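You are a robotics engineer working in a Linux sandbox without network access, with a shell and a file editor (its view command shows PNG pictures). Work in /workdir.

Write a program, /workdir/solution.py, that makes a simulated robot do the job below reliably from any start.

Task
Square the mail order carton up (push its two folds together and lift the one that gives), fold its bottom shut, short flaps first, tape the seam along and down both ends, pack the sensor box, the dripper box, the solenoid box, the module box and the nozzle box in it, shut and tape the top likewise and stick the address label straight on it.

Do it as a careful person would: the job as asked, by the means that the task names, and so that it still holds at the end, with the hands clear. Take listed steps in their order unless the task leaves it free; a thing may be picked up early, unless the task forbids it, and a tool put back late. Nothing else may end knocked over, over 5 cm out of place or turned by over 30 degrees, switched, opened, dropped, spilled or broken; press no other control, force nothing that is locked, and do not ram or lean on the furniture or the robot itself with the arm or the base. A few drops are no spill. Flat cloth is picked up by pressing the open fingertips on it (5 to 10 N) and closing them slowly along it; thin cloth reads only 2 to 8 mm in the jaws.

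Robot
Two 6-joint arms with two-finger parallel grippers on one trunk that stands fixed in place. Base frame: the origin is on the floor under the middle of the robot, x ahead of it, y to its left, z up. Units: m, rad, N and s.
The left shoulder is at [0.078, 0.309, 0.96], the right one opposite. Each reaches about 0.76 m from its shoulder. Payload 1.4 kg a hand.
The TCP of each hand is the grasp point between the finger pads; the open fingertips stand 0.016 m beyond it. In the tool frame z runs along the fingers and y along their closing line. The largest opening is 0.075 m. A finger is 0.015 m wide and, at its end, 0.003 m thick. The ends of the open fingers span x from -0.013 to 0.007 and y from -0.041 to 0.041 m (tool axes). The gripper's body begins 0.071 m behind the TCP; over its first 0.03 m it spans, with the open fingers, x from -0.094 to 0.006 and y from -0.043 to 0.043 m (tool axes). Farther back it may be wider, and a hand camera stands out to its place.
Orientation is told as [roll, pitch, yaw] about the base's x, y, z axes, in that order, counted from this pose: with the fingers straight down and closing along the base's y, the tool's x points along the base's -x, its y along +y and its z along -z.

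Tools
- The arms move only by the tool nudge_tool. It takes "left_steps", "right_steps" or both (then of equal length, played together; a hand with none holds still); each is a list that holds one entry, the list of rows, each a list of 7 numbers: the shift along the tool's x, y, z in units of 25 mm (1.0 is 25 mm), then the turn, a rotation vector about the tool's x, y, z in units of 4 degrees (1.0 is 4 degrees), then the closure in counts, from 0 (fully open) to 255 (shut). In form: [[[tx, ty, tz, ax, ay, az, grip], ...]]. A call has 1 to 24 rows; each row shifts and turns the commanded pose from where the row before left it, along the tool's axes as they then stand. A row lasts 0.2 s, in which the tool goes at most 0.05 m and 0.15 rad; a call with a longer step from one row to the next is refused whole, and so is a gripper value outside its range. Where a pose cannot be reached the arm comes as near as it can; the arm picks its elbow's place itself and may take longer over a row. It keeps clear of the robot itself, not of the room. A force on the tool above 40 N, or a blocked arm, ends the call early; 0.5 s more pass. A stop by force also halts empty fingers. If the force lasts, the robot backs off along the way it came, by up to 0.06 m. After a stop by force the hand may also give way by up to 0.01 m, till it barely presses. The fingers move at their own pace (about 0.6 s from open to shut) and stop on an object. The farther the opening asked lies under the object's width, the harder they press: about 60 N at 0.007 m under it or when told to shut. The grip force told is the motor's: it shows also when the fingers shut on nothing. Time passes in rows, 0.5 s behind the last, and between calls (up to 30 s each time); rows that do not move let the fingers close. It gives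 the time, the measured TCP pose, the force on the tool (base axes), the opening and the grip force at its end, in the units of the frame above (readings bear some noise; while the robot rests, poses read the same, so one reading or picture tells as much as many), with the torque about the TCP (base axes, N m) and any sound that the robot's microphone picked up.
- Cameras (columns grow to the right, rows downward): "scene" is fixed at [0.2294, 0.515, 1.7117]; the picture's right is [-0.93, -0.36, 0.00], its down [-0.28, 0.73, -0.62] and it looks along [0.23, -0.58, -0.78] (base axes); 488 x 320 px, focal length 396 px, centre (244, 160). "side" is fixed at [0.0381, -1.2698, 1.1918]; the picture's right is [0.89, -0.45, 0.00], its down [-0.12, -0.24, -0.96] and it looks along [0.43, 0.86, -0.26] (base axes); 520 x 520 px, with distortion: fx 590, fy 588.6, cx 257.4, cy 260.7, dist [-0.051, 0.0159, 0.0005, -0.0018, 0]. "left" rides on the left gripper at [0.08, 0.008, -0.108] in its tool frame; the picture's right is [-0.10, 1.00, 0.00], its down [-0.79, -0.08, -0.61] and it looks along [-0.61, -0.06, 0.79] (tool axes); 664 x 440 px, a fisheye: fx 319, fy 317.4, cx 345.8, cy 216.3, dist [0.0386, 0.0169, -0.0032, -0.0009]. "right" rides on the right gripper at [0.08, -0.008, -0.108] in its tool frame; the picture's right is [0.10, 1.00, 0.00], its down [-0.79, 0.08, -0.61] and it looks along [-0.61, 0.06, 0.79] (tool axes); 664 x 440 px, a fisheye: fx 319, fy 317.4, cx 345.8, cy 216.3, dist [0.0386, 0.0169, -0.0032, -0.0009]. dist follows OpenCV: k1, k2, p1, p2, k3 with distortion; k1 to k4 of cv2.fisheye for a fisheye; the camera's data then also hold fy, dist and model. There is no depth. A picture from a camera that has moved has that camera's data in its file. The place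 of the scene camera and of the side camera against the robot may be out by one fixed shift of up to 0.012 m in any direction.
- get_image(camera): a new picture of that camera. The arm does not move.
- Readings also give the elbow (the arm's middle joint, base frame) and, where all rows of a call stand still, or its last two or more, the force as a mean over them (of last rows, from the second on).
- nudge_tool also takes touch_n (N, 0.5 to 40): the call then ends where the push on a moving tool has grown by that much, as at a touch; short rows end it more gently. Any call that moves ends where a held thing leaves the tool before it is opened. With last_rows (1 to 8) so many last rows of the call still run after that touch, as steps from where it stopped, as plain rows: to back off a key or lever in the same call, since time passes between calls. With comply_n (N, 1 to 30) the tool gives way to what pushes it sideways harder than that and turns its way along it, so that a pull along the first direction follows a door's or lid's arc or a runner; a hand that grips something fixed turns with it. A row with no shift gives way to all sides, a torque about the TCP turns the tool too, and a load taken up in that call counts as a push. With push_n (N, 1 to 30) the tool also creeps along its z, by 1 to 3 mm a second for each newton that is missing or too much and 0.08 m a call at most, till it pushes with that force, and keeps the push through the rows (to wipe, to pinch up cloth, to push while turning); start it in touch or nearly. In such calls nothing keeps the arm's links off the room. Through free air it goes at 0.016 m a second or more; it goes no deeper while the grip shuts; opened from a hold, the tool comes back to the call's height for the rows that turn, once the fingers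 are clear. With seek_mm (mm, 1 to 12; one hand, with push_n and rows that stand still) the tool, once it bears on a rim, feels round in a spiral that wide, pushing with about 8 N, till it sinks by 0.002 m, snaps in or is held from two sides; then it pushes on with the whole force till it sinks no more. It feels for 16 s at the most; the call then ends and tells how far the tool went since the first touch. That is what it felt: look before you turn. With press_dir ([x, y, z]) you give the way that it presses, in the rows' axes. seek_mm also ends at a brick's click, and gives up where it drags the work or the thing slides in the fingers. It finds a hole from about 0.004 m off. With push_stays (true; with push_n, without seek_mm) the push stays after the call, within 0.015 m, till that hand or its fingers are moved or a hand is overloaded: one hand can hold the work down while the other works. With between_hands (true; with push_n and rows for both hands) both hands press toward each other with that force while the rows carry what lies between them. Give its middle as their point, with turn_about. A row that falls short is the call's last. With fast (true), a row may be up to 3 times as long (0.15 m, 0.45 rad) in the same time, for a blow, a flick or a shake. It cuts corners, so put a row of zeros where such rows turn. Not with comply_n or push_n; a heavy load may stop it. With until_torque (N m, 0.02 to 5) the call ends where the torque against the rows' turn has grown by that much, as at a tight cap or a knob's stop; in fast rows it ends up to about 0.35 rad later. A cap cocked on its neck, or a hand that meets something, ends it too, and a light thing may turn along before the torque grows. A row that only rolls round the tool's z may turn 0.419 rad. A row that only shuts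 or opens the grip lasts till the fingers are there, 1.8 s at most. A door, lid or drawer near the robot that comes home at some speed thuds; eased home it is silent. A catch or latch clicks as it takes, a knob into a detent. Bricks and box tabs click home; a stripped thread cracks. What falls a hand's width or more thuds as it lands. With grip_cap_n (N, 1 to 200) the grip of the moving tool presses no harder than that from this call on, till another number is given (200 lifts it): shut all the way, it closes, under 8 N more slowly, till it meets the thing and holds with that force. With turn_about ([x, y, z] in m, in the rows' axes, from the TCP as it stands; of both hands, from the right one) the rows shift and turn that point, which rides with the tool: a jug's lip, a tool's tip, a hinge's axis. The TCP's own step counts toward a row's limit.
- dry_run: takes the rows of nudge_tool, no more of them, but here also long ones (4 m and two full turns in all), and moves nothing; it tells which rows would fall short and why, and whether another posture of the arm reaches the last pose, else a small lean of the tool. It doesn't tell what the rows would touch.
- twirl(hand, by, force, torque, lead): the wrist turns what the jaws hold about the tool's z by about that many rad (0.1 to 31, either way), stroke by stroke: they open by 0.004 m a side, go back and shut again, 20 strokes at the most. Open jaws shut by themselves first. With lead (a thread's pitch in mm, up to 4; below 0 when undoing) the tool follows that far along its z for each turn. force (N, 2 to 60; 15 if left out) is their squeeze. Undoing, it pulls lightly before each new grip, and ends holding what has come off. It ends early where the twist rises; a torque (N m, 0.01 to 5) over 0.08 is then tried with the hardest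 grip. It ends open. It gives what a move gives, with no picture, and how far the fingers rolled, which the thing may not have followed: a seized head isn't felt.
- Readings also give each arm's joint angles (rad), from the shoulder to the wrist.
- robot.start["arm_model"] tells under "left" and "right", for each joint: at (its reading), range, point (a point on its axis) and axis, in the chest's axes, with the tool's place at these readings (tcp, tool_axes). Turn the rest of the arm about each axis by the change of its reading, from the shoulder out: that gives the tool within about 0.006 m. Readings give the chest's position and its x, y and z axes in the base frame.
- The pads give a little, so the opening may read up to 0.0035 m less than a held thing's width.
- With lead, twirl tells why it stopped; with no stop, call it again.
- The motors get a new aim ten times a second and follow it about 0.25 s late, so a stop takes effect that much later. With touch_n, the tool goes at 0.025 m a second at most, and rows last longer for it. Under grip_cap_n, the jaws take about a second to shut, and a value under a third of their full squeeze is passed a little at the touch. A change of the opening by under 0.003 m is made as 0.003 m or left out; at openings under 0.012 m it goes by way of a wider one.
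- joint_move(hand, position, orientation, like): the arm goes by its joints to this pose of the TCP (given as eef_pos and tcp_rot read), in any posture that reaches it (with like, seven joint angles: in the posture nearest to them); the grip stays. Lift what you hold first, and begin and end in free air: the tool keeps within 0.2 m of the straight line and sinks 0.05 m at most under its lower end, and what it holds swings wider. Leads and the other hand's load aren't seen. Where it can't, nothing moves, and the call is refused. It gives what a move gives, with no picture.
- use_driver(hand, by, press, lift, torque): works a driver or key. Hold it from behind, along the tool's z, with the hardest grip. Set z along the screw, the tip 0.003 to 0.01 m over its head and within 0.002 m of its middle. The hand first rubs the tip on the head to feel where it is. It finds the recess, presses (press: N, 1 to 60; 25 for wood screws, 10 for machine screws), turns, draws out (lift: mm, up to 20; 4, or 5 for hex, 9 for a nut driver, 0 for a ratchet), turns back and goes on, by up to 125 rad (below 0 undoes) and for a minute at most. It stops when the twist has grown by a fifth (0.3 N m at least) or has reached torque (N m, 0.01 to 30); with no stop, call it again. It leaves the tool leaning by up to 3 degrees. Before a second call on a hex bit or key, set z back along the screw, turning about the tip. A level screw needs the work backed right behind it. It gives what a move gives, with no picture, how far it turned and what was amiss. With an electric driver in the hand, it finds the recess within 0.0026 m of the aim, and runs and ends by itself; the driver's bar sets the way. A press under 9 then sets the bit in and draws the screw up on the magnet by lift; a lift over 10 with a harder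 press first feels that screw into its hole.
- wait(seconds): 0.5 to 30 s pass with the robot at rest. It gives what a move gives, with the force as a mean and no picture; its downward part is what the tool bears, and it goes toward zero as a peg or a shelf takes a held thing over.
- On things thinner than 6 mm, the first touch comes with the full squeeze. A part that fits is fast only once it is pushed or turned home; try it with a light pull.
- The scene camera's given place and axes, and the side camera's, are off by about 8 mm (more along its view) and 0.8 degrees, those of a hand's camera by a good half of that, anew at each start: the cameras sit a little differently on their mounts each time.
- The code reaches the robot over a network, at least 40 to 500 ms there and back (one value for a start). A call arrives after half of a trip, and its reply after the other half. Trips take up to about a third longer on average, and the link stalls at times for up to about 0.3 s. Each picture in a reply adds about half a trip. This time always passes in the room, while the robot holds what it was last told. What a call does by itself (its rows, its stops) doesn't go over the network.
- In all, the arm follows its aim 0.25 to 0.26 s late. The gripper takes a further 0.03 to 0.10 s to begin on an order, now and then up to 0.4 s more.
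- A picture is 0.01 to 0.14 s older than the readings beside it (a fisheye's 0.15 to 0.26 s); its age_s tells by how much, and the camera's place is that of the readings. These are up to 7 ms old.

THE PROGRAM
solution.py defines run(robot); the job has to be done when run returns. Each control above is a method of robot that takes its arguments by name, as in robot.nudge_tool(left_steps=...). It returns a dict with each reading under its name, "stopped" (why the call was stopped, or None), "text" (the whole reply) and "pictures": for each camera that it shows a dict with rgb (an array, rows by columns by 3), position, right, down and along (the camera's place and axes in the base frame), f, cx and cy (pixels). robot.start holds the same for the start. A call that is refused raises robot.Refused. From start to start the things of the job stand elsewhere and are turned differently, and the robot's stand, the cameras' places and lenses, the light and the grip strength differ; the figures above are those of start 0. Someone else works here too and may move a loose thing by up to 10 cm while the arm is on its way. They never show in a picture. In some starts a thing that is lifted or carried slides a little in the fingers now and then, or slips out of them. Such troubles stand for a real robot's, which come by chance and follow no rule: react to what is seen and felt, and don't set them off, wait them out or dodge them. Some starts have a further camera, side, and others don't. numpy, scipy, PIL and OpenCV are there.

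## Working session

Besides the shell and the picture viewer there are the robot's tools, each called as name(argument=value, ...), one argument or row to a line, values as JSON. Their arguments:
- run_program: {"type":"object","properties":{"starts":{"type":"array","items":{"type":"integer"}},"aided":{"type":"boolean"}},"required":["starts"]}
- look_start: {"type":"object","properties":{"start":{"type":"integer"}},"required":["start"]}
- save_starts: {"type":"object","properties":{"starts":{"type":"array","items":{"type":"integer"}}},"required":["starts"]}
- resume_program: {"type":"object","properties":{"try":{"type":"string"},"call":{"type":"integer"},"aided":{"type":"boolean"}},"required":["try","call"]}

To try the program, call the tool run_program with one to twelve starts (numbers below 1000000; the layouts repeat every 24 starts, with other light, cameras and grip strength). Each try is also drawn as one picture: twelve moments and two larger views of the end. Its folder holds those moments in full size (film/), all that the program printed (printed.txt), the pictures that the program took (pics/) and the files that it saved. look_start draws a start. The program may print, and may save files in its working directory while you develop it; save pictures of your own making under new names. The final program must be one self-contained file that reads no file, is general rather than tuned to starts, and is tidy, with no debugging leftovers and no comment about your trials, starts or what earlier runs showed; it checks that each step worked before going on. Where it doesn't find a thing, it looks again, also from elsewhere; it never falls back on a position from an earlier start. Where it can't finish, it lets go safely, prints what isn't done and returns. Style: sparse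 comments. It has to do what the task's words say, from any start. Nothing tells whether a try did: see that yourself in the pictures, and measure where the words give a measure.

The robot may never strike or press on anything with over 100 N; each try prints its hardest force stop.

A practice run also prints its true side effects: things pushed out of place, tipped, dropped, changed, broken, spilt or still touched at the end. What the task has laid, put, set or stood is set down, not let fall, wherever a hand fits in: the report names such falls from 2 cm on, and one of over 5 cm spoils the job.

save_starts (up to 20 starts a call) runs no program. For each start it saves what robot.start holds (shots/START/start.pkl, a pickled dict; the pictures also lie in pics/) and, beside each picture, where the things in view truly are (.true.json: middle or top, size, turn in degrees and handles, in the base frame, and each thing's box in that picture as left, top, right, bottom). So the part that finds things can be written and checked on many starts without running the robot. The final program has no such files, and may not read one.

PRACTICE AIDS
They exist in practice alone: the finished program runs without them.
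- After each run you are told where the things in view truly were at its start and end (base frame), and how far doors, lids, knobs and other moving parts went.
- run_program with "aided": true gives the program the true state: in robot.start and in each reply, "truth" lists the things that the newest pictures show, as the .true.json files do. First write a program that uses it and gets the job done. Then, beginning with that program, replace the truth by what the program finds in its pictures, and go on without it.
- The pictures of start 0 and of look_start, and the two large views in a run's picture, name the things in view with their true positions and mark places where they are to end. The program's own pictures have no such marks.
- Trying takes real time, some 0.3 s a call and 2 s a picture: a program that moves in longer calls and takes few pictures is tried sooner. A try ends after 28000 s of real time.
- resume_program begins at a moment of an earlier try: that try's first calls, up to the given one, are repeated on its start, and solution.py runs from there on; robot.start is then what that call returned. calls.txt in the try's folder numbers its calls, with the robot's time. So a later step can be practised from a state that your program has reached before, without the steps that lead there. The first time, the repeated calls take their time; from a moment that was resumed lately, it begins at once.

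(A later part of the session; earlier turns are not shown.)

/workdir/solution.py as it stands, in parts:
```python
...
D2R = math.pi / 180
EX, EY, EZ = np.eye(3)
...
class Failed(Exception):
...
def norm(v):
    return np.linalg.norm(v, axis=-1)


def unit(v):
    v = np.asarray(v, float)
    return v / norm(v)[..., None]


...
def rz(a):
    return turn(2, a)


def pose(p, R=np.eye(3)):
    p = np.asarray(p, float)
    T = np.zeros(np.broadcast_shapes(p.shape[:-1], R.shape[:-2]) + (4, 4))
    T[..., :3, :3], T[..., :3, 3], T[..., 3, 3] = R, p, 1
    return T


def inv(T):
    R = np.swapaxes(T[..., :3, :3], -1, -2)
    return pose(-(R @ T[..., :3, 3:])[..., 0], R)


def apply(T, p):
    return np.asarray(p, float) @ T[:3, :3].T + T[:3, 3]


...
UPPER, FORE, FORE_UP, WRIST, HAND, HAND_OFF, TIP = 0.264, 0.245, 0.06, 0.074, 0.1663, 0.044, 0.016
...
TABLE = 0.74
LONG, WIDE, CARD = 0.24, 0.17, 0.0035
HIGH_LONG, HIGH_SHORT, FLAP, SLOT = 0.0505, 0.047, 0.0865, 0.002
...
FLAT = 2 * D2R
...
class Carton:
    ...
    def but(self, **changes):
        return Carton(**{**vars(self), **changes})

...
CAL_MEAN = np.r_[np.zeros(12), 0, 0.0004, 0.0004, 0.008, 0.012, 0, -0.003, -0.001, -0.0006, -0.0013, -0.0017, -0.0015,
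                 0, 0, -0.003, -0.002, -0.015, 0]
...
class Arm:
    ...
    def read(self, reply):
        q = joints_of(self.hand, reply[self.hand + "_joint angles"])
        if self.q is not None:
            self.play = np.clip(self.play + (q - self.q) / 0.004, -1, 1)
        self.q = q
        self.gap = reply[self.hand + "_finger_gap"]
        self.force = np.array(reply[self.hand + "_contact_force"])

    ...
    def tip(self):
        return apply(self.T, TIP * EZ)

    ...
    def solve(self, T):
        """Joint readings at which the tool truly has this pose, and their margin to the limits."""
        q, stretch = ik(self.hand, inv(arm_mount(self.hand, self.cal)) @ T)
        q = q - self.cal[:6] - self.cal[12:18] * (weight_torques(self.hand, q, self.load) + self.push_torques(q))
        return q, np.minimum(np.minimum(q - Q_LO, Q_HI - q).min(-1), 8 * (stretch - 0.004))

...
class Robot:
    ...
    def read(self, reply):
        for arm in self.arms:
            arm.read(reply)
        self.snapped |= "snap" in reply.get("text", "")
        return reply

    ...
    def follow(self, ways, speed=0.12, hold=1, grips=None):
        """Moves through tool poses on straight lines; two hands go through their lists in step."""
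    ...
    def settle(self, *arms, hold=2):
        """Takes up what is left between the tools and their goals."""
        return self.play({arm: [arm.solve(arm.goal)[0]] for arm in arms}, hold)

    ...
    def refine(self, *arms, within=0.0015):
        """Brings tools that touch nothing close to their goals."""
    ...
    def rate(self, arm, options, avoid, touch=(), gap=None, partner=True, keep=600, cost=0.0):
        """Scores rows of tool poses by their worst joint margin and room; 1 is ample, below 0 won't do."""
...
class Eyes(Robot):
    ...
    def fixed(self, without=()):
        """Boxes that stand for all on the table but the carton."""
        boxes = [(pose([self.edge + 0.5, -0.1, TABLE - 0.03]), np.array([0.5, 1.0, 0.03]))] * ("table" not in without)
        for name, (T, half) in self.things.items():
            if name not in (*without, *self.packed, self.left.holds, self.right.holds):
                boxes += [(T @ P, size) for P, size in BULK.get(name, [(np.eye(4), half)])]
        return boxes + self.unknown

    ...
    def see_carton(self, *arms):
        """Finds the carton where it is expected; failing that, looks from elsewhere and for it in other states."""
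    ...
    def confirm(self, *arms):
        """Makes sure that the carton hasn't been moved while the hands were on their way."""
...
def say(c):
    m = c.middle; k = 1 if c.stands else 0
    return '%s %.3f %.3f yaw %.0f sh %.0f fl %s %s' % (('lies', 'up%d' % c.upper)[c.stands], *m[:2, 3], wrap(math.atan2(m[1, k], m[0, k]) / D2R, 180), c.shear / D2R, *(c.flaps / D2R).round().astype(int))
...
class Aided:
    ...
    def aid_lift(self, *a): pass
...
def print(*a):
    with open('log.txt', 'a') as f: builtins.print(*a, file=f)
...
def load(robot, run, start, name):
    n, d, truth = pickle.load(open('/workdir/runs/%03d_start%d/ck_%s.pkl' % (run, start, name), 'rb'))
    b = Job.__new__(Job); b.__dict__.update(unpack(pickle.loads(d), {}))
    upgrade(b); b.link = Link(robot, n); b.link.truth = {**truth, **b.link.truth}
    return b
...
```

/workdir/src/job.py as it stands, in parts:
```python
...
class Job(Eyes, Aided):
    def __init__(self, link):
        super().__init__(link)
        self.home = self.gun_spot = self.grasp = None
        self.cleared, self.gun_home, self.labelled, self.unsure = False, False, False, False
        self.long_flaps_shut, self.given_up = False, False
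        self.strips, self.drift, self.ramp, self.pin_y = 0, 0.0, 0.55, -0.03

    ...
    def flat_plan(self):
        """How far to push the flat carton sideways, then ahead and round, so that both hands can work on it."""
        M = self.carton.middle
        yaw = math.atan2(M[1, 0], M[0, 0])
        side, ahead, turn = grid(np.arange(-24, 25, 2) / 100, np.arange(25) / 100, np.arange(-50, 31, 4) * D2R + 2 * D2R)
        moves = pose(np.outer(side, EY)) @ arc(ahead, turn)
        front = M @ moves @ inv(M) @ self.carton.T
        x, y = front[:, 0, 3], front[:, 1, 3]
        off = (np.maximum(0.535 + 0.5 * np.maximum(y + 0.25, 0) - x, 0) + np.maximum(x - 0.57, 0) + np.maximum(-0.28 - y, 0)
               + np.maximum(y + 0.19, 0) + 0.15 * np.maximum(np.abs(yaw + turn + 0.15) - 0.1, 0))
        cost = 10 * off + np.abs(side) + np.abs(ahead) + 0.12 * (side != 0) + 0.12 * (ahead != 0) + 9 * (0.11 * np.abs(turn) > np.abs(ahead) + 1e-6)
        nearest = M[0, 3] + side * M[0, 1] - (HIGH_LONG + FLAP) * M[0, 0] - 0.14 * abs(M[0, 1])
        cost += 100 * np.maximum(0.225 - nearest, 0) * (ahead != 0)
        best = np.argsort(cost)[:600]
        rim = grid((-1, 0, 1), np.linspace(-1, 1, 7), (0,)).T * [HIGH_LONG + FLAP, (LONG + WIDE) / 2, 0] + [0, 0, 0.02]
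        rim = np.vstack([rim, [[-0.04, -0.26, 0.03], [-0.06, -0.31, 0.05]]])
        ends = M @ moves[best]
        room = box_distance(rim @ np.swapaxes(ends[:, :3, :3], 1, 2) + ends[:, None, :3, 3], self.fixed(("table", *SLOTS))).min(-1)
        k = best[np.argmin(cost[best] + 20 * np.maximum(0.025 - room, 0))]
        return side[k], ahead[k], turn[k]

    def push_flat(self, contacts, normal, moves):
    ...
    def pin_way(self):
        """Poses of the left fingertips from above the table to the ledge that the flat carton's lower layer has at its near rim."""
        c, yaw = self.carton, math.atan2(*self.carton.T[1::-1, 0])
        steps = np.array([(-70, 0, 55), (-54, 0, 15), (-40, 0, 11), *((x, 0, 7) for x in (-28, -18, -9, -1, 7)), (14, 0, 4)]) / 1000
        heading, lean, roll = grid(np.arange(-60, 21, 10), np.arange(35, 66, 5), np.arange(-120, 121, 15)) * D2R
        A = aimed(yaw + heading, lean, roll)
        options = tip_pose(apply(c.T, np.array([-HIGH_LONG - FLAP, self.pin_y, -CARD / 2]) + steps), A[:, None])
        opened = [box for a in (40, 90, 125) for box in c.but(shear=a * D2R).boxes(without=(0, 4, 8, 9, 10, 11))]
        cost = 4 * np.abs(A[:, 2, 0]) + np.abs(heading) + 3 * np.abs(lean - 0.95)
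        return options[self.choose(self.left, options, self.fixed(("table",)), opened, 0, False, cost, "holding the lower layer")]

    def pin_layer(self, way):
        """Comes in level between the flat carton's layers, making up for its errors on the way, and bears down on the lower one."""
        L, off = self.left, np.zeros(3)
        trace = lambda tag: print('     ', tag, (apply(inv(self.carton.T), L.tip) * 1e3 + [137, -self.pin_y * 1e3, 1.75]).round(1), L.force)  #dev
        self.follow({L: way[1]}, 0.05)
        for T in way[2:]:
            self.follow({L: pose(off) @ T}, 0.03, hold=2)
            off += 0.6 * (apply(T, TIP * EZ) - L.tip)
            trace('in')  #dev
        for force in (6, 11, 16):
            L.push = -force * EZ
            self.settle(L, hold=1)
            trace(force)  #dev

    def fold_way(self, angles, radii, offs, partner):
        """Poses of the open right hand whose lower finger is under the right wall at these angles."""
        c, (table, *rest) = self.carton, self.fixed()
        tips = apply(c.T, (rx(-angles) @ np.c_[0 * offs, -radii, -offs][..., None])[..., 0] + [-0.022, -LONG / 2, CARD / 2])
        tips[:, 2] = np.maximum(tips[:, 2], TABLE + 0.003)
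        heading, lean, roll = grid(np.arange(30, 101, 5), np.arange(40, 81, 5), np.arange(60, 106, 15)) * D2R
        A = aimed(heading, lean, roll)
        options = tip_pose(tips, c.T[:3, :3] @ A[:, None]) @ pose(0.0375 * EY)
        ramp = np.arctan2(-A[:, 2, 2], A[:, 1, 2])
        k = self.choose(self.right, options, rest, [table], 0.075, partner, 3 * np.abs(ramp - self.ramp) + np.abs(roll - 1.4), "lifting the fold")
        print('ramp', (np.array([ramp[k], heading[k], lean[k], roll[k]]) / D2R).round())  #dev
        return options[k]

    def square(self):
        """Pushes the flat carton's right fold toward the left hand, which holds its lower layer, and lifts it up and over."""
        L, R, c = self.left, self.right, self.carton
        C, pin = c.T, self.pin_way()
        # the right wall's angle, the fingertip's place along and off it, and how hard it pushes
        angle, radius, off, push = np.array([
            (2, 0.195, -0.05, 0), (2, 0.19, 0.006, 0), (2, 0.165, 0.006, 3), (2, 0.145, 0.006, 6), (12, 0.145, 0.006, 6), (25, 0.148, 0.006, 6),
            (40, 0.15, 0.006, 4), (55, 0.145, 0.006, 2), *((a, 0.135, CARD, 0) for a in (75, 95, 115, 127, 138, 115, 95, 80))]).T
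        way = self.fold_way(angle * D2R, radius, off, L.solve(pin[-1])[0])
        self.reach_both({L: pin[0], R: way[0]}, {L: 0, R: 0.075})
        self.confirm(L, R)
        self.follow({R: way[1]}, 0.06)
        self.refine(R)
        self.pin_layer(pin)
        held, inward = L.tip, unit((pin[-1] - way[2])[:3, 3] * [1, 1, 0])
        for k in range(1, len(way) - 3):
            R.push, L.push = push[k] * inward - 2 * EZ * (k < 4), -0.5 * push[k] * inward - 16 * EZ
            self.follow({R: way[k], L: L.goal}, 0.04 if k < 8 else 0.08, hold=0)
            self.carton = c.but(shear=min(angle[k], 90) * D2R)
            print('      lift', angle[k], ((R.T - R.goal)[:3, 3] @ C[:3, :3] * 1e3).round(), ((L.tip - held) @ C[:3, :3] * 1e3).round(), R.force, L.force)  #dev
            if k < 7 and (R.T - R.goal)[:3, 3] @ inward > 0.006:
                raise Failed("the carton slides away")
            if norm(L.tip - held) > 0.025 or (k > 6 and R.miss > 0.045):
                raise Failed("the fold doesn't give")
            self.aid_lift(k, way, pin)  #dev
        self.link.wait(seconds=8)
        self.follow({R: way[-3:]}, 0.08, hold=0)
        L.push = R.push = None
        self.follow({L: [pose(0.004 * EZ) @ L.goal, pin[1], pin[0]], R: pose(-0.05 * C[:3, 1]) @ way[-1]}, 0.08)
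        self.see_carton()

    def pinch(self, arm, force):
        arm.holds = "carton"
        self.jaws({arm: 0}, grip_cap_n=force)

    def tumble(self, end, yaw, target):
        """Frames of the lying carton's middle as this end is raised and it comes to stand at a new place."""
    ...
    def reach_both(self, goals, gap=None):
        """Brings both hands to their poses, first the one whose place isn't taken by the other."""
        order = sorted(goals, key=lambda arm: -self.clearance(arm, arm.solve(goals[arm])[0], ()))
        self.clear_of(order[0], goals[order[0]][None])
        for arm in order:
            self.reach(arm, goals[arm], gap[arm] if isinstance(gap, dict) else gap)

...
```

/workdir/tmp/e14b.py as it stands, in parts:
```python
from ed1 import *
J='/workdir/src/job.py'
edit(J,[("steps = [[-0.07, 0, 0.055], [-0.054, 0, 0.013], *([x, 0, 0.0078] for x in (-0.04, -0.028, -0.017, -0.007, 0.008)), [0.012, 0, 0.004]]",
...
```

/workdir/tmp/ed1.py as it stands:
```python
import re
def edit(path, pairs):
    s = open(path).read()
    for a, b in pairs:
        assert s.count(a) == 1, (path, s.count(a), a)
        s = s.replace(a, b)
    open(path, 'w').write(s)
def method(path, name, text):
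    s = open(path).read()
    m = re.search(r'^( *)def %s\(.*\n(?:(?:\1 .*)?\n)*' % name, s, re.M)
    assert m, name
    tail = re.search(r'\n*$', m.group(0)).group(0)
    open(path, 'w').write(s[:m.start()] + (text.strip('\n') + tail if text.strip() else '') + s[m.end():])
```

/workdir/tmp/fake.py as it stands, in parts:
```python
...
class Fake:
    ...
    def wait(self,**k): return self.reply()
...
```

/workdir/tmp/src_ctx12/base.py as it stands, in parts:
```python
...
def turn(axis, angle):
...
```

```bash
cd /workdir && grep " see " runs/073_start22/log.txt | tail -7 | cut -c1-200; sed -n '/^def find_carton/,/^def [a-z_]*(/p' src/see.py | head -80; grep -n "^def \|^class " src/see.py
```

```text
  [389] see lies 0.595 -0.317 yaw -19 sh 30 fl [ 0  0  0 -1] [0 0 0 0] | share 0.31 err 78 mm 0.1 deg sh 64 [0 0 0 0] BAD
  [394] see lies 0.595 -0.317 yaw -19 sh 30 fl [ 0  0  0 -1] [0 0 0 0] | share 0.33 err 9 mm 0.4 deg sh -28 [0 0 0 0] BAD
  [399] see lies 0.595 -0.317 yaw -19 sh 30 fl [ 0  0  0 -1] [0 0 0 0] | share 0.93 err 0 mm 0.1 deg sh -0 [0 0 0 0]
  [431] see lies 0.590 -0.312 yaw -20 sh 22 fl [ 0  0  0 -1] [0 0 0 0] | share 0.30 err 6 mm 0.7 deg sh -20 [0 0 0 0] BAD
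  [436] see lies 0.590 -0.312 yaw -20 sh 22 fl [ 0  0  0 -1] [0 0 0 0] | share 0.45 err 6 mm 0.0 deg sh -20 [0 0 0 0] BAD
  [441] see lies 0.590 -0.312 yaw -20 sh 22 fl [ 0  0  0 -1] [0 0 0 0] | share 0.42 err 6 mm 0.1 deg sh -20 [0 0 0 0] BAD
  [446] see lies 0.590 -0.312 yaw -20 sh 22 fl [ 0  0  0 -1] [0 0 0 0] | share 0.38 err 4 mm 0.2 deg sh -20 [0 0 0 0] BAD
def find_carton(shots, guess, reach, turn, bent=True):
    """The carton near where and how it is expected, and the share of its outline found."""
    halves = guess.plates()[1]
    springy = bent and not guess.stands and not guess.taped and guess.shear > FLAT
    open_top = guess.stands and guess.taped <= guess.upper
    sigma = [0.015, 0.015, 0.1, 0.2 if springy else 1e-4 if guess.shear == FLAT else 0.04]

    def scanned(carton):
        M = pose(carton.middle[:3, 3])
        points = face_points(inv(M) @ carton.plates()[0], halves, 240)
        x, score = scan(shots, points, ON_CARD, lambda X: M @ planar(X), [*area((0, 0), reach, 0.024), around(0, turn, 0.14)])[0]
        return altered(carton, np.r_[x, 0]), score

    def fitted(carton, sigma, spans, inner=False):
        x, _, share = fit(shots, lambda x: altered(carton, x).plates()[0], halves, sigma, CARD_COLOURS, spans, inner=inner)
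        return altered(carton, x), share

    shears = np.unique(np.maximum(guess.shear + np.array([0, -0.3, 0.3, -0.6, -0.9, -3] if springy else [0]), FLAT))
    starts = guess, surest(scanned(guess.but(shear=shear)) for shear in shears)[0]
    carton = surest(fitted(start, sigma, (0.016, 0.008, 0.005)) for start in starts)[0]
    if open_top and bent:
        angles = np.arange(-21, 142, 3) * D2R
        for wall in (0, 2, 1, 3) * 2:
            doubt = np.minimum(((angles - guess.flaps[guess.upper, wall]) / 0.6) ** 2, 1)
            carton = carton.folded(carton.upper, (wall,), angles[np.argmax(flap_evidence(shots, carton, wall, angles) - 0.15 * doubt)])
    carton, share = fitted(carton, sigma + [0.05] * 4 * open_top, (0.008, 0.004, 0.003), carton.stands)
    return carton.but(shear=FLAT) if carton.shear < 0.12 else carton, share


def tape_contrast(shot, S, along, up, normal):
14:def worth(rest=-0.25, **given):
19:def among(*kinds):
23:def table_colour(tone):
31:class Shot(View):
82:def hit_depth(origin, dirs, poses, halves):
91:def edge_samples(halves, step):
102:def place(poses, idx, pts):
107:def in_view(shot, points, ahead, poses, halves):
117:def scan(shots, points, gains, make, axes, count=1):
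139:def fit(shots, shape, halves, sigma, inside, spans, x=None, inner=False, step=0.008):
174:def planar(x):
179:def face_points(poses, halves, count):
199:def around(centre, reach, step):
203:def surest(finds):
207:def find(shots, parts, colours, points, gains, high, axes, guess, spans=(0.008, 0.004, 0.003)):
227:def area(centre, reach, step):
231:def find_box(shots, name, centre, reach, guess=None, floor=TABLE):
248:def find_gun(shots, centre, reach, guess=None):
258:def find_feeder(shots, centre, reach, guess=None):
267:def find_board(shots, centre, reach, guess=None):
273:def find_thing(shots, name, *where):
279:def find_edge(shots, points, way, places):
286:def altered(carton, x):
294:def flap_evidence(shots, carton, wall, angles):
314:def find_carton(shots, guess, reach, turn, bent=True):
343:def tape_contrast(shot, S, along, up, normal):
```

```bash
cd /workdir && cat > tmp/e14d.py <<'E'
from ed1 import *
J='/workdir/src/job.py'
edit('/workdir/src/see.py',[("[0, -0.3, 0.3, -0.6, -0.9, -3]","[0, -0.3, 0.3, -0.6, -0.9, -1.2, -3]")])
edit(J,[("self.strips, self.drift, self.ramp, self.pin_y = 0, 0.0, 0.55, -0.03","self.strips, self.drift = 0, 0.0"),
("np.array([-HIGH_LONG - FLAP, self.pin_y, -CARD / 2])","np.array([-HIGH_LONG - FLAP, -0.03, -CARD / 2])"),
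("3 * np.abs(ramp - self.ramp)","3 * np.abs(ramp - 0.55)"),
("""        rim = np.vstack([rim, [[-0.04, -0.26, 0.03], [-0.06, -0.31, 0.05]]])
""","""        leaning = [[x, (LONG + WIDE) / 2 + z, z] for x in (0, 0.07, HIGH_LONG + FLAP) for z in (0.04, 0.08)]
        rim = np.vstack([rim, leaning, [[-0.04, -0.26, 0.03], [-0.06, -0.31, 0.05]]])
""")])
method(J,'pin_layer','''    def pin_layer(self, way):
        """Comes in level between the flat carton's layers, making up for its errors on the way, and bears down on the lower one."""
        L, off = self.left, np.zeros(3)
        trace = lambda tag: print('     ', tag, (apply(inv(self.carton.T), L.tip) * 1e3 + [137, 30, 1.75]).round(1), L.force)  #dev
        self.follow({L: way[1]}, 0.05)
        for T in way[2:]:
            self.follow({L: pose(off) @ T}, 0.03, hold=2)
            off += 0.6 * (apply(T, TIP * EZ) - L.tip)
            trace('in')  #dev
        if L.tip[2] > TABLE + 0.008:
            raise Failed("the left fingertips have missed the lower layer")
        for force in (3, 6, 11, 16):
            L.push = -force * EZ
            self.settle(L, hold=1)
        trace(force)  #dev
''')
method(J,'square','''    def square(self):
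        """Pushes the flat carton's right fold toward the left hand, which holds its lower layer, and lifts it up and over."""
        L, R, c = self.left, self.right, self.carton
        # the right wall's angle, the fingertip's place along and off it, and how hard it pushes
        angle, radius, off, push = np.array([
            (2, 0.195, -0.05, 0), (2, 0.19, 0.006, 0), (2, 0.165, 0.006, 3), (2, 0.145, 0.006, 6), (12, 0.145, 0.006, 6), (25, 0.148, 0.006, 6),
            (40, 0.15, 0.006, 4), (55, 0.145, 0.006, 2), *((a, 0.135, CARD, 0) for a in (75, 95, 115, 127, 138))]).T * [[D2R], [1], [1], [1]]
        push *= angle > c.shear - 0.05
        pin, k = self.pin_way(), 1
        way = self.fold_way(angle, radius, off, L.solve(pin[-1])[0])
        inward = unit((pin[-1] - way[2])[:3, 3] * [1, 1, 0])
        self.reach_both({L: pin[0], R: way[0]}, {L: 0, R: 0.075})
        self.confirm(L, R)
        self.follow({R: way[1]}, 0.06)
        self.refine(R)
        try:
            self.pin_layer(pin)
            held = L.tip
            for k in range(1, len(way)):
                R.push, L.push = push[k] * inward - 2 * EZ * (k < 4), -0.5 * push[k] * inward - 16 * EZ
                self.follow({R: way[k], L: L.goal}, 0.04 if k < 8 else 0.08, hold=0)
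                self.carton = c.but(shear=np.clip(angle[k], c.shear, math.pi / 2))
                print('      lift', round(angle[k] / D2R), ((R.T - R.goal)[:3, 3] @ c.T[:3, :3] * 1e3).round(), ((L.tip - held) @ c.T[:3, :3] * 1e3).round(), R.force, L.force)  #dev
                if push[k] and c.shear == FLAT and (R.T - R.goal)[:3, 3] @ inward > 0.004:
                    raise Failed("the carton slides away")
                if norm(L.tip - held) > 0.025 or (k > 6 and R.miss > 0.045):
                    raise Failed("the fold doesn't give")
                self.aid_lift(k)  #dev
            self.link.wait(seconds=8)
        finally:
            R.push = None
            self.follow({R: way[k - 1::-1]}, 0.08)
            L.push = None
            self.follow({L: [pose(0.004 * EZ) @ L.goal, pin[1], pin[0]]}, 0.08)
        self.see_carton()
''')
E
cd tmp && python3 e14d.py && cd .. && ./mk.sh exp24.py && cat > tmp/jac.py <<'E'
exec(open('/workdir/solution.py').read())
import builtins; say=builtins.print; print=lambda *a: None
class R: start=pickle.load(open('/workdir/shots/18/start.pkl','rb')); Refused=Exception
b=load(R,66,22,'197'); c=b.carton; L,Rr=b.arms
for a in b.arms: a.cal=CAL_MEAN.copy()
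table=b.fixed()[0]; b.fixed=lambda without=(): [table]*('table' not in without)+[(pose([2,0,0]),np.ones(3)*.1)]
angle, radius, off, push = np.array([
            (2, 0.195, -0.05, 0), (2, 0.19, 0.006, 0), (2, 0.165, 0.006, 3), (2, 0.145, 0.006, 6), (12, 0.145, 0.006, 6), (25, 0.148, 0.006, 6),
            (40, 0.15, 0.006, 4), (55, 0.145, 0.006, 2), *((a, 0.135, CARD, 0) for a in (75, 95, 115, 127, 138))]).T
S=[]
def choose(arm, options, avoid, touch=(), gap=None, partner=True, cost=0.0, what=''):
    score=b.rate(arm, options, avoid, touch, gap, partner, cost=cost); k=np.argmax(score-cost-10*(score<-0.3)); S.append((score[k],math.acos(-options[k,0,2,2])/D2R)); return k
b.choose=choose
for yaw in (10,-5,-20):
  say('yaw',yaw,'  x=',[0.49,0.52,0.55,0.58,0.61,0.64])
  for y in (-0.15,-0.19,-0.23,-0.27,-0.31,-0.35):
    row=''
    for x in (0.49,0.52,0.55,0.58,0.61,0.64):
        c.T=pose([x,y,TABLE+CARD/2],rz(yaw*D2R)); pin=b.pin_way(); b.fold_way(angle*D2R,radius,off,L.solve(pin[-1])[0])
        row+=' | %4.1f/%2.0f %4.1f/%2.0f'%(*S[-2],*S[-1])
    say(y,row)
E
cd tmp && time python3 jac.py
```

```text
yaw 10   x= [0.49, 0.52, 0.55, 0.58, 0.61, 0.64]
-0.15  |  0.2/35  0.6/60 |  0.6/35  0.8/55 |  0.5/45  0.3/70 |  0.8/50  0.4/70 |  0.7/55  0.5/70 |  0.5/55 -0.1/75
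-0.19  | -0.2/35  0.8/50 |  0.5/40  0.3/60 |  0.4/45  0.2/70 |  0.4/55  0.3/70 |  0.6/60 -0.1/75 | -0.1/55 -0.4/75
-0.23  | -0.2/45  0.1/55 |  0.3/40 -0.9/70 | -0.3/55  0.2/75 | -0.3/55  0.1/75 | -0.3/55 -0.8/80 |  0.2/65 -10.5/75
-0.27  | -1.4/45 -0.3/40 | -0.2/55 -0.9/70 | -0.3/55 -0.5/80 | -0.3/60 -10.3/75 | -0.8/60 -11.0/75 | -10.0/60 -11.7/75
-0.31  | -3.0/55 -10.4/70 | -1.2/55 -10.9/75 | -1.4/65 -11.3/75 | -9.9/60 -11.8/75 | -10.3/65 -12.4/75 | -11.1/65 -13.0/75
-0.35  | -4.0/65 -12.0/70 | -10.3/60 -12.4/70 | -10.5/65 -12.9/70 | -11.0/65 -13.4/75 | -11.6/65 -13.9/75 | -12.2/65 -14.5/75
yaw -5   x= [0.49, 0.52, 0.55, 0.58, 0.61, 0.64]
-0.15  | -0.0/35  0.4/60 |  0.1/35  0.9/55 |  1.0/40  0.9/55 |  1.0/45  0.7/60 |  1.0/55  0.9/60 |  0.9/55  0.7/65
-0.19  | -0.0/35  0.8/45 |  0.4/35  0.6/60 |  1.0/40  1.0/50 |  1.0/45  0.6/60 |  1.0/55  0.7/65 |  1.0/55  0.5/65
-0.23  | -0.0/35  1.0/45 |  0.4/40  0.7/65 | -0.2/55  0.6/65 |  0.7/50  0.5/65 |  0.6/55  0.9/60 |  0.5/55  0.6/70
-0.27  | -0.0/45  1.0/45 |  0.4/40 -0.1/65 | -0.1/55  0.7/65 |  0.5/55  0.3/70 |  0.1/55  0.3/70 |  0.1/60  0.4/70
-0.31  | -0.1/50  0.8/50 |  0.0/45 -0.1/70 | -0.1/55  0.3/70 | -0.0/60  0.6/70 | -0.2/65  0.5/70 | -10.0/60  0.2/75
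-0.35  | -2.2/50  0.2/70 | -1.6/60  0.5/70 | -1.9/60  0.6/70 | -10.1/60  0.2/75 | -10.4/65  0.2/75 | -11.0/65 -0.2/80
yaw -20   x= [0.49, 0.52, 0.55, 0.58, 0.61, 0.64]
-0.15  | -0.2/45  0.9/60 |  0.8/35  1.0/55 |  0.7/50  0.9/60 |  1.0/55  0.9/60 |  1.0/55  0.9/60 |  1.0/55  0.9/60
-0.19  | -0.1/45  0.9/60 |  0.8/35  0.9/55 |  1.0/40  0.8/55 |  0.9/55  0.9/60 |  1.0/55  0.9/60 |  1.0/55  0.9/60
-0.23  | -0.0/45  0.9/60 |  0.8/35  0.8/55 |  0.4/55  0.9/60 |  0.9/55  0.9/60 |  1.0/55  0.9/60 |  1.0/55  0.9/60
-0.27  |  0.0/45  0.9/60 |  0.8/40  1.0/55 |  0.4/55  0.9/60 |  0.9/55  0.9/60 |  0.8/55  0.9/60 |  0.9/55  0.9/60
-0.31  |  0.0/45  0.9/60 |  0.7/40  1.0/60 |  0.7/50  0.9/60 |  0.9/55  0.9/60 |  0.7/60  0.7/65 |  0.0/60  0.7/65
-0.35  |  0.0/45  0.7/65 | -0.1/50  0.7/65 |  0.4/55  0.7/65 |  0.0/60  0.7/65 | -0.5/65  0.7/65 | -10.3/60  0.7/65
real	0m31.694s
user	0m30.168s
sys	0m1.521s
```

```bash
cd /workdir && cat tmp/fake.py
```

```text
# offline stand-in: ideal arms, things are where the program believes
import sys,json,glob,os; sys.path.insert(0,'/workdir/tmp')
from vis import *
import solution
class Fake:
    class Refused(Exception): pass
    def __init__(self,s=0):
        self.start=pickle.load(open(f'/workdir/shots/{s}/start.pkl','rb')); self.start.pop('truth',None)
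        self.q={h:joints_of(h,self.start[h+'_joint angles']) for h in SIDE}; self.gap={h:0.075 for h in SIDE}; self.t=0; self.stop=0
    def reply(self):
        r={'stopped':None,'text':'','time_s':self.t}
        for h,q in self.q.items():
            s=-SIDE[h]; r[h+'_joint angles']=[s*q[0],q[1],0,q[2]+math.pi/2,q[3]+math.pi/2,s*q[4]+math.pi/2,s*q[5]]
            r[h+'_finger_gap']=self.gap[h]; r[h+'_contact_force']=[0,0,0]
        return r
    def joint_move(self,**k): return self.reply()
    def wait(self,**k): return self.reply()
    def nudge_tool(self,**k):
        for h in SIDE:
            if h+'_steps' in k:
                T=fk(h,self.q[h])
                for r in k[h+'_steps'][0]: T=T@pose(np.array(r[:3])*0.025,rotv(np.array(r[3:6])*4*D2R)); self.gap[h]=max(0.075*(1-r[6]/255),self.stop if r[6]==255 and (k.get('grip_cap_n') or self.gap[h]==self.stop) else 0)
                self.q[h]=ik(h,T)[0]; n=len(k[h+'_steps'][0])
        self.t+=0.2*n+0.9
        return self.reply()
class Ideal(Job):
    def setup(b,s):
        os.chdir('/workdir'); T=truth(s); sh=list(start_shots(s).values()); os.makedirs(f'/workdir/tmp/fk{s}',exist_ok=True); os.chdir(f'/workdir/tmp/fk{s}'); open('log.txt','w')
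        b.carton=Carton(true_carton(T)); b.calibrated=True; b.unknown=[]
        for a in b.arms: a.leads=0*a.leads; b.sync(a)
        for n,v in BOXES.items():
            t=T.get(n+' box'); b.things[n]=(pose(t['centre'],rz(t['yaw']*D2R)),np.array(v[1])/2) if t else find_box(sh,n,*AREAS[n])[:2]
        t=T['address label']; b.things['feeder']=pose(t['centre'],rz((t['yaw']+90)*D2R)),np.zeros(3)
        b.things['gun']=find_gun(sh,*(AREAS['gun'] if s!=13 else ((0.58,-0.53),0.08)))[:2]; P,h,share=find_board(sh,*AREAS['board'])
        b.things['board']=(P if share>0.4 else pose([0.8,-0.3,TABLE])),h
        b.edge=find_edge(sh,grid((0,),np.linspace(-0.75,0.3,40),(TABLE,)).T,EX,np.arange(0.15,0.5,0.01)); r=-find_edge(sh,grid(np.linspace(0.4,0.75,20),(0,),(TABLE,)).T,-EY,np.arange(-0.8,-0.25,0.01)); b.rims=r-1.4,r
        solution.print('edge',b.edge,r,'gun',b.things['gun'][0][:2,3],'board',P[:2,3],share)
    def shoot(b,*c): return [None]
    def seek(b,name,shots=()): pass
    def glance(b,arm,name): b.link.robot.stop=0.02 if name=='gun' else 2*b.things[name][1][1]; return np.eye(4)
    def pinch(b,arm,f): b.link.robot.stop=0; super().pinch(arm,f)
    def take_label(b): b.link.robot.stop=0; super().take_label()
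    def confirm(b,*a): pass
    def see_carton(b,*arms): b.look(b.carton.middle[:3,3]+0.04*EZ*b.carton.stands,0.38,arms)
    def aid_step(b,words): solution.print('[%d %.0fs] == %s'%(b.link.n,b.link.t,words))
    def roll(b,S,along,up,tilt,push=(0,0),speed=0.04):
        b.follow({b.right:b.rolling(S,along,up,tilt)},speed); end=LONG/2+CARD
        return along+0.02*(0.003<up<0.01 and along<-end),up-0.02*(along>end+0.005)
    def tape_shows(b): return True
    def is_gone(b,*a): return False
    def pin_layer(b,way): b.follow({b.left:way[2:]})
    def aid_note(b,*a): pass
solution.LEADS[:]=0; solution.STIFF[:]=1e9
if __name__=='__main__':
    for s in map(int,sys.argv[1:]):
        b=Ideal(Link(Fake(s))); b.setup(s); guarded(b); L=open('log.txt').read().split('\n')
        builtins.print(s,L[-2],*[l for l in L if l.startswith(("Couldn","Gave",'  File')) or 'Error' in l][:6],sep='\n   ',flush=True)
```

```bash
cd /workdir && cat > tmp/e14e.py <<'E'
from ed1 import *
J='/workdir/src/job.py'
edit(J,[("""        off = (np.maximum(0.535 + 0.5 * np.maximum(y + 0.25, 0) - x, 0) + np.maximum(x - 0.57, 0) + np.maximum(-0.28 - y, 0)
               + np.maximum(y + 0.19, 0) + 0.15 * np.maximum(np.abs(yaw + turn + 0.15) - 0.1, 0))""",
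"""        off = (np.maximum(0.54 + 0.4 * np.maximum(y + 0.25, 0) - x, 0) + np.maximum(x - 0.585, 0) + np.maximum(-0.28 - y, 0)
               + np.maximum(y + 0.19, 0) + 0.15 * np.maximum(np.abs(yaw + turn + 0.25) - 0.09, 0))"""),
("""        return side[k], ahead[k], turn[k]
""","""        print('   plan', x[k].round(3), y[k].round(3), ((yaw + turn[k]) / D2R).round(), 'room', room[best == k].round(3))  #dev
        return side[k], ahead[k], turn[k]
""")])
E
cd tmp && python3 e14e.py && cd .. && ./mk.sh exp24.py && (python3 tmp/fake.py 0 1 2 3 4 5 6 7 8 9 10 11 > tmp/f1.txt 2>&1 & python3 tmp/fake.py 12 13 14 15 16 17 18 19 20 21 22 23 > tmp/f2.txt 2>&1; wait); cat tmp/f1.txt tmp/f2.txt | cut -c1-150 | paste -sd' ' | sed 's/ \([0-9]\+\)    END/\n\1 END/g'; for s in $(seq 0 23); do echo "$s $(grep -c '== push the flat' tmp/fk$s/log.txt) $(grep ' plan ' tmp/fk$s/log.txt | tail -1) $(grep 'tight' tmp/fk$s/log.txt | grep -i 'fold r\|layer\|flat\|stand' | tr -s ' \n' ' ' | cut -c1-150)"; done
```

```text
0    END t 1247 cpu 24 taped 2 packed 5 gun 1 label 1
1 END t 1234 cpu 49 taped 2 packed 5 gun 1 label 1
2 END t 1219 cpu 71 taped 2 packed 5 gun 1 label 1
3 END t 1217 cpu 94 taped 2 packed 5 gun 1 label 1
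4 END t 1244 cpu 116 taped 2 packed 5 gun 1 label 1
5 END t 1236 cpu 140 taped 2 packed 5 gun 1 label 1
6 END t 1236 cpu 164 taped 2 packed 5 gun 1 label 1
7 END t 1203 cpu 186 taped 2 packed 5 gun 1 label 1
8 END t 1251 cpu 215 taped 2 packed 5 gun 1 label 1
9 END t 1219 cpu 240 taped 2 packed 5 gun 1 label 1
10 END t 1200 cpu 264 taped 2 packed 5 gun 1 label 1
11 END t 1247 cpu 288 taped 2 packed 5 gun 1 label 1
12 END t 1248 cpu 25 taped 2 packed 5 gun 1 label 1
13 END t 1209 cpu 47 taped 2 packed 5 gun 1 label 1
14 END t 1206 cpu 69 taped 2 packed 5 gun 1 label 1
15 END t 1243 cpu 93 taped 2 packed 5 gun 1 label 1
16 END t 1240 cpu 117 taped 2 packed 5 gun 1 label 1
17 END t 1216 cpu 142 taped 2 packed 5 gun 1 label 1
18 END t 1223 cpu 166 taped 2 packed 5 gun 1 label 1
19 END t 1203 cpu 190 taped 2 packed 5 gun 1 label 1
20 END t 1202 cpu 213 taped 2 packed 5 gun 1 label 1
21 END t 1231 cpu 239 taped 2 packed 5 gun 1 label 1
22 END t 1156 cpu 263 taped 2 packed 5 gun 1 label 0    Couldn't take the label: the left arm's place is taken    Couldn't take the label: the left arm's place is taken    Couldn't take the label: the left arm's place is taken    Couldn't take the label: the left arm's place is taken    Couldn't take the label: the left arm's place is taken    Couldn't take the label: the left arm's place is taken
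23 END t 1267 cpu 290 taped 2 packed 5 gun 1 label 1
0 1    plan 0.577 -0.2 -12.0 room [0.011]  tight lifting the fold right -0.24 0.59 
1 2    plan 0.562 -0.25 -15.0 room [0.011] 
2 2    plan 0.574 -0.193 -12.0 room [0.05] 
3 1    plan 0.577 -0.25 -12.0 room [0.012]  tight lifting the fold right -0.11 0.45 
4 1    plan 0.581 -0.242 -18.0 room [0.011]  tight lifting the fold right -0.26 0.34 
5 2    plan 0.56 -0.258 -19.0 room [0.027] 
6 2    plan 0.577 -0.19 11.0 room [0.03]  tight holding the lower layer left 0.27 0.14 tight lifting the fold right 0.25 0.05 
7 2    plan 0.568 -0.197 -17.0 room [0.027] 
8 2    plan 0.566 -0.206 -18.0 room [0.056] 
9 1    plan 0.573 -0.189 -18.0 room [0.036] 
10 1    plan 0.59 -0.219 -8.0 room [0.023] 
11 2    plan 0.561 -0.201 -15.0 room [0.028] 
12 3    plan 0.589 -0.195 -11.0 room [0.042] 
13 2    plan 0.568 -0.19 -20.0 room [0.066] 
14 1    plan 0.577 -0.2 -12.0 room [0.011]  tight lifting the fold right -0.24 0.59 
15 2    plan 0.563 -0.197 -16.0 room [0.041] 
16 3    plan 0.563 -0.197 -16.0 room [0.072] 
17 2    plan 0.543 -0.244 -16.0 room [0.037] 
18 2    plan 0.568 -0.196 -11.0 room [0.061] 
19 1    plan 0.544 -0.242 -19.0 room [0.04] 
20 1    plan 0.553 -0.229 -19.0 room [0.048]  tight lifting the fold right 0.31 0.47 
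21 1    plan 0.574 -0.227 -12.0 room [0.017] 
22 1    plan 0.597 -0.278 -21.0 room [0.009]  tight lifting the fold right -0.27 0.29 
23 2    plan 0.546 -0.26 -18.0 room [0.029]  tight holding the lower layer left 0.46 0.17 
```

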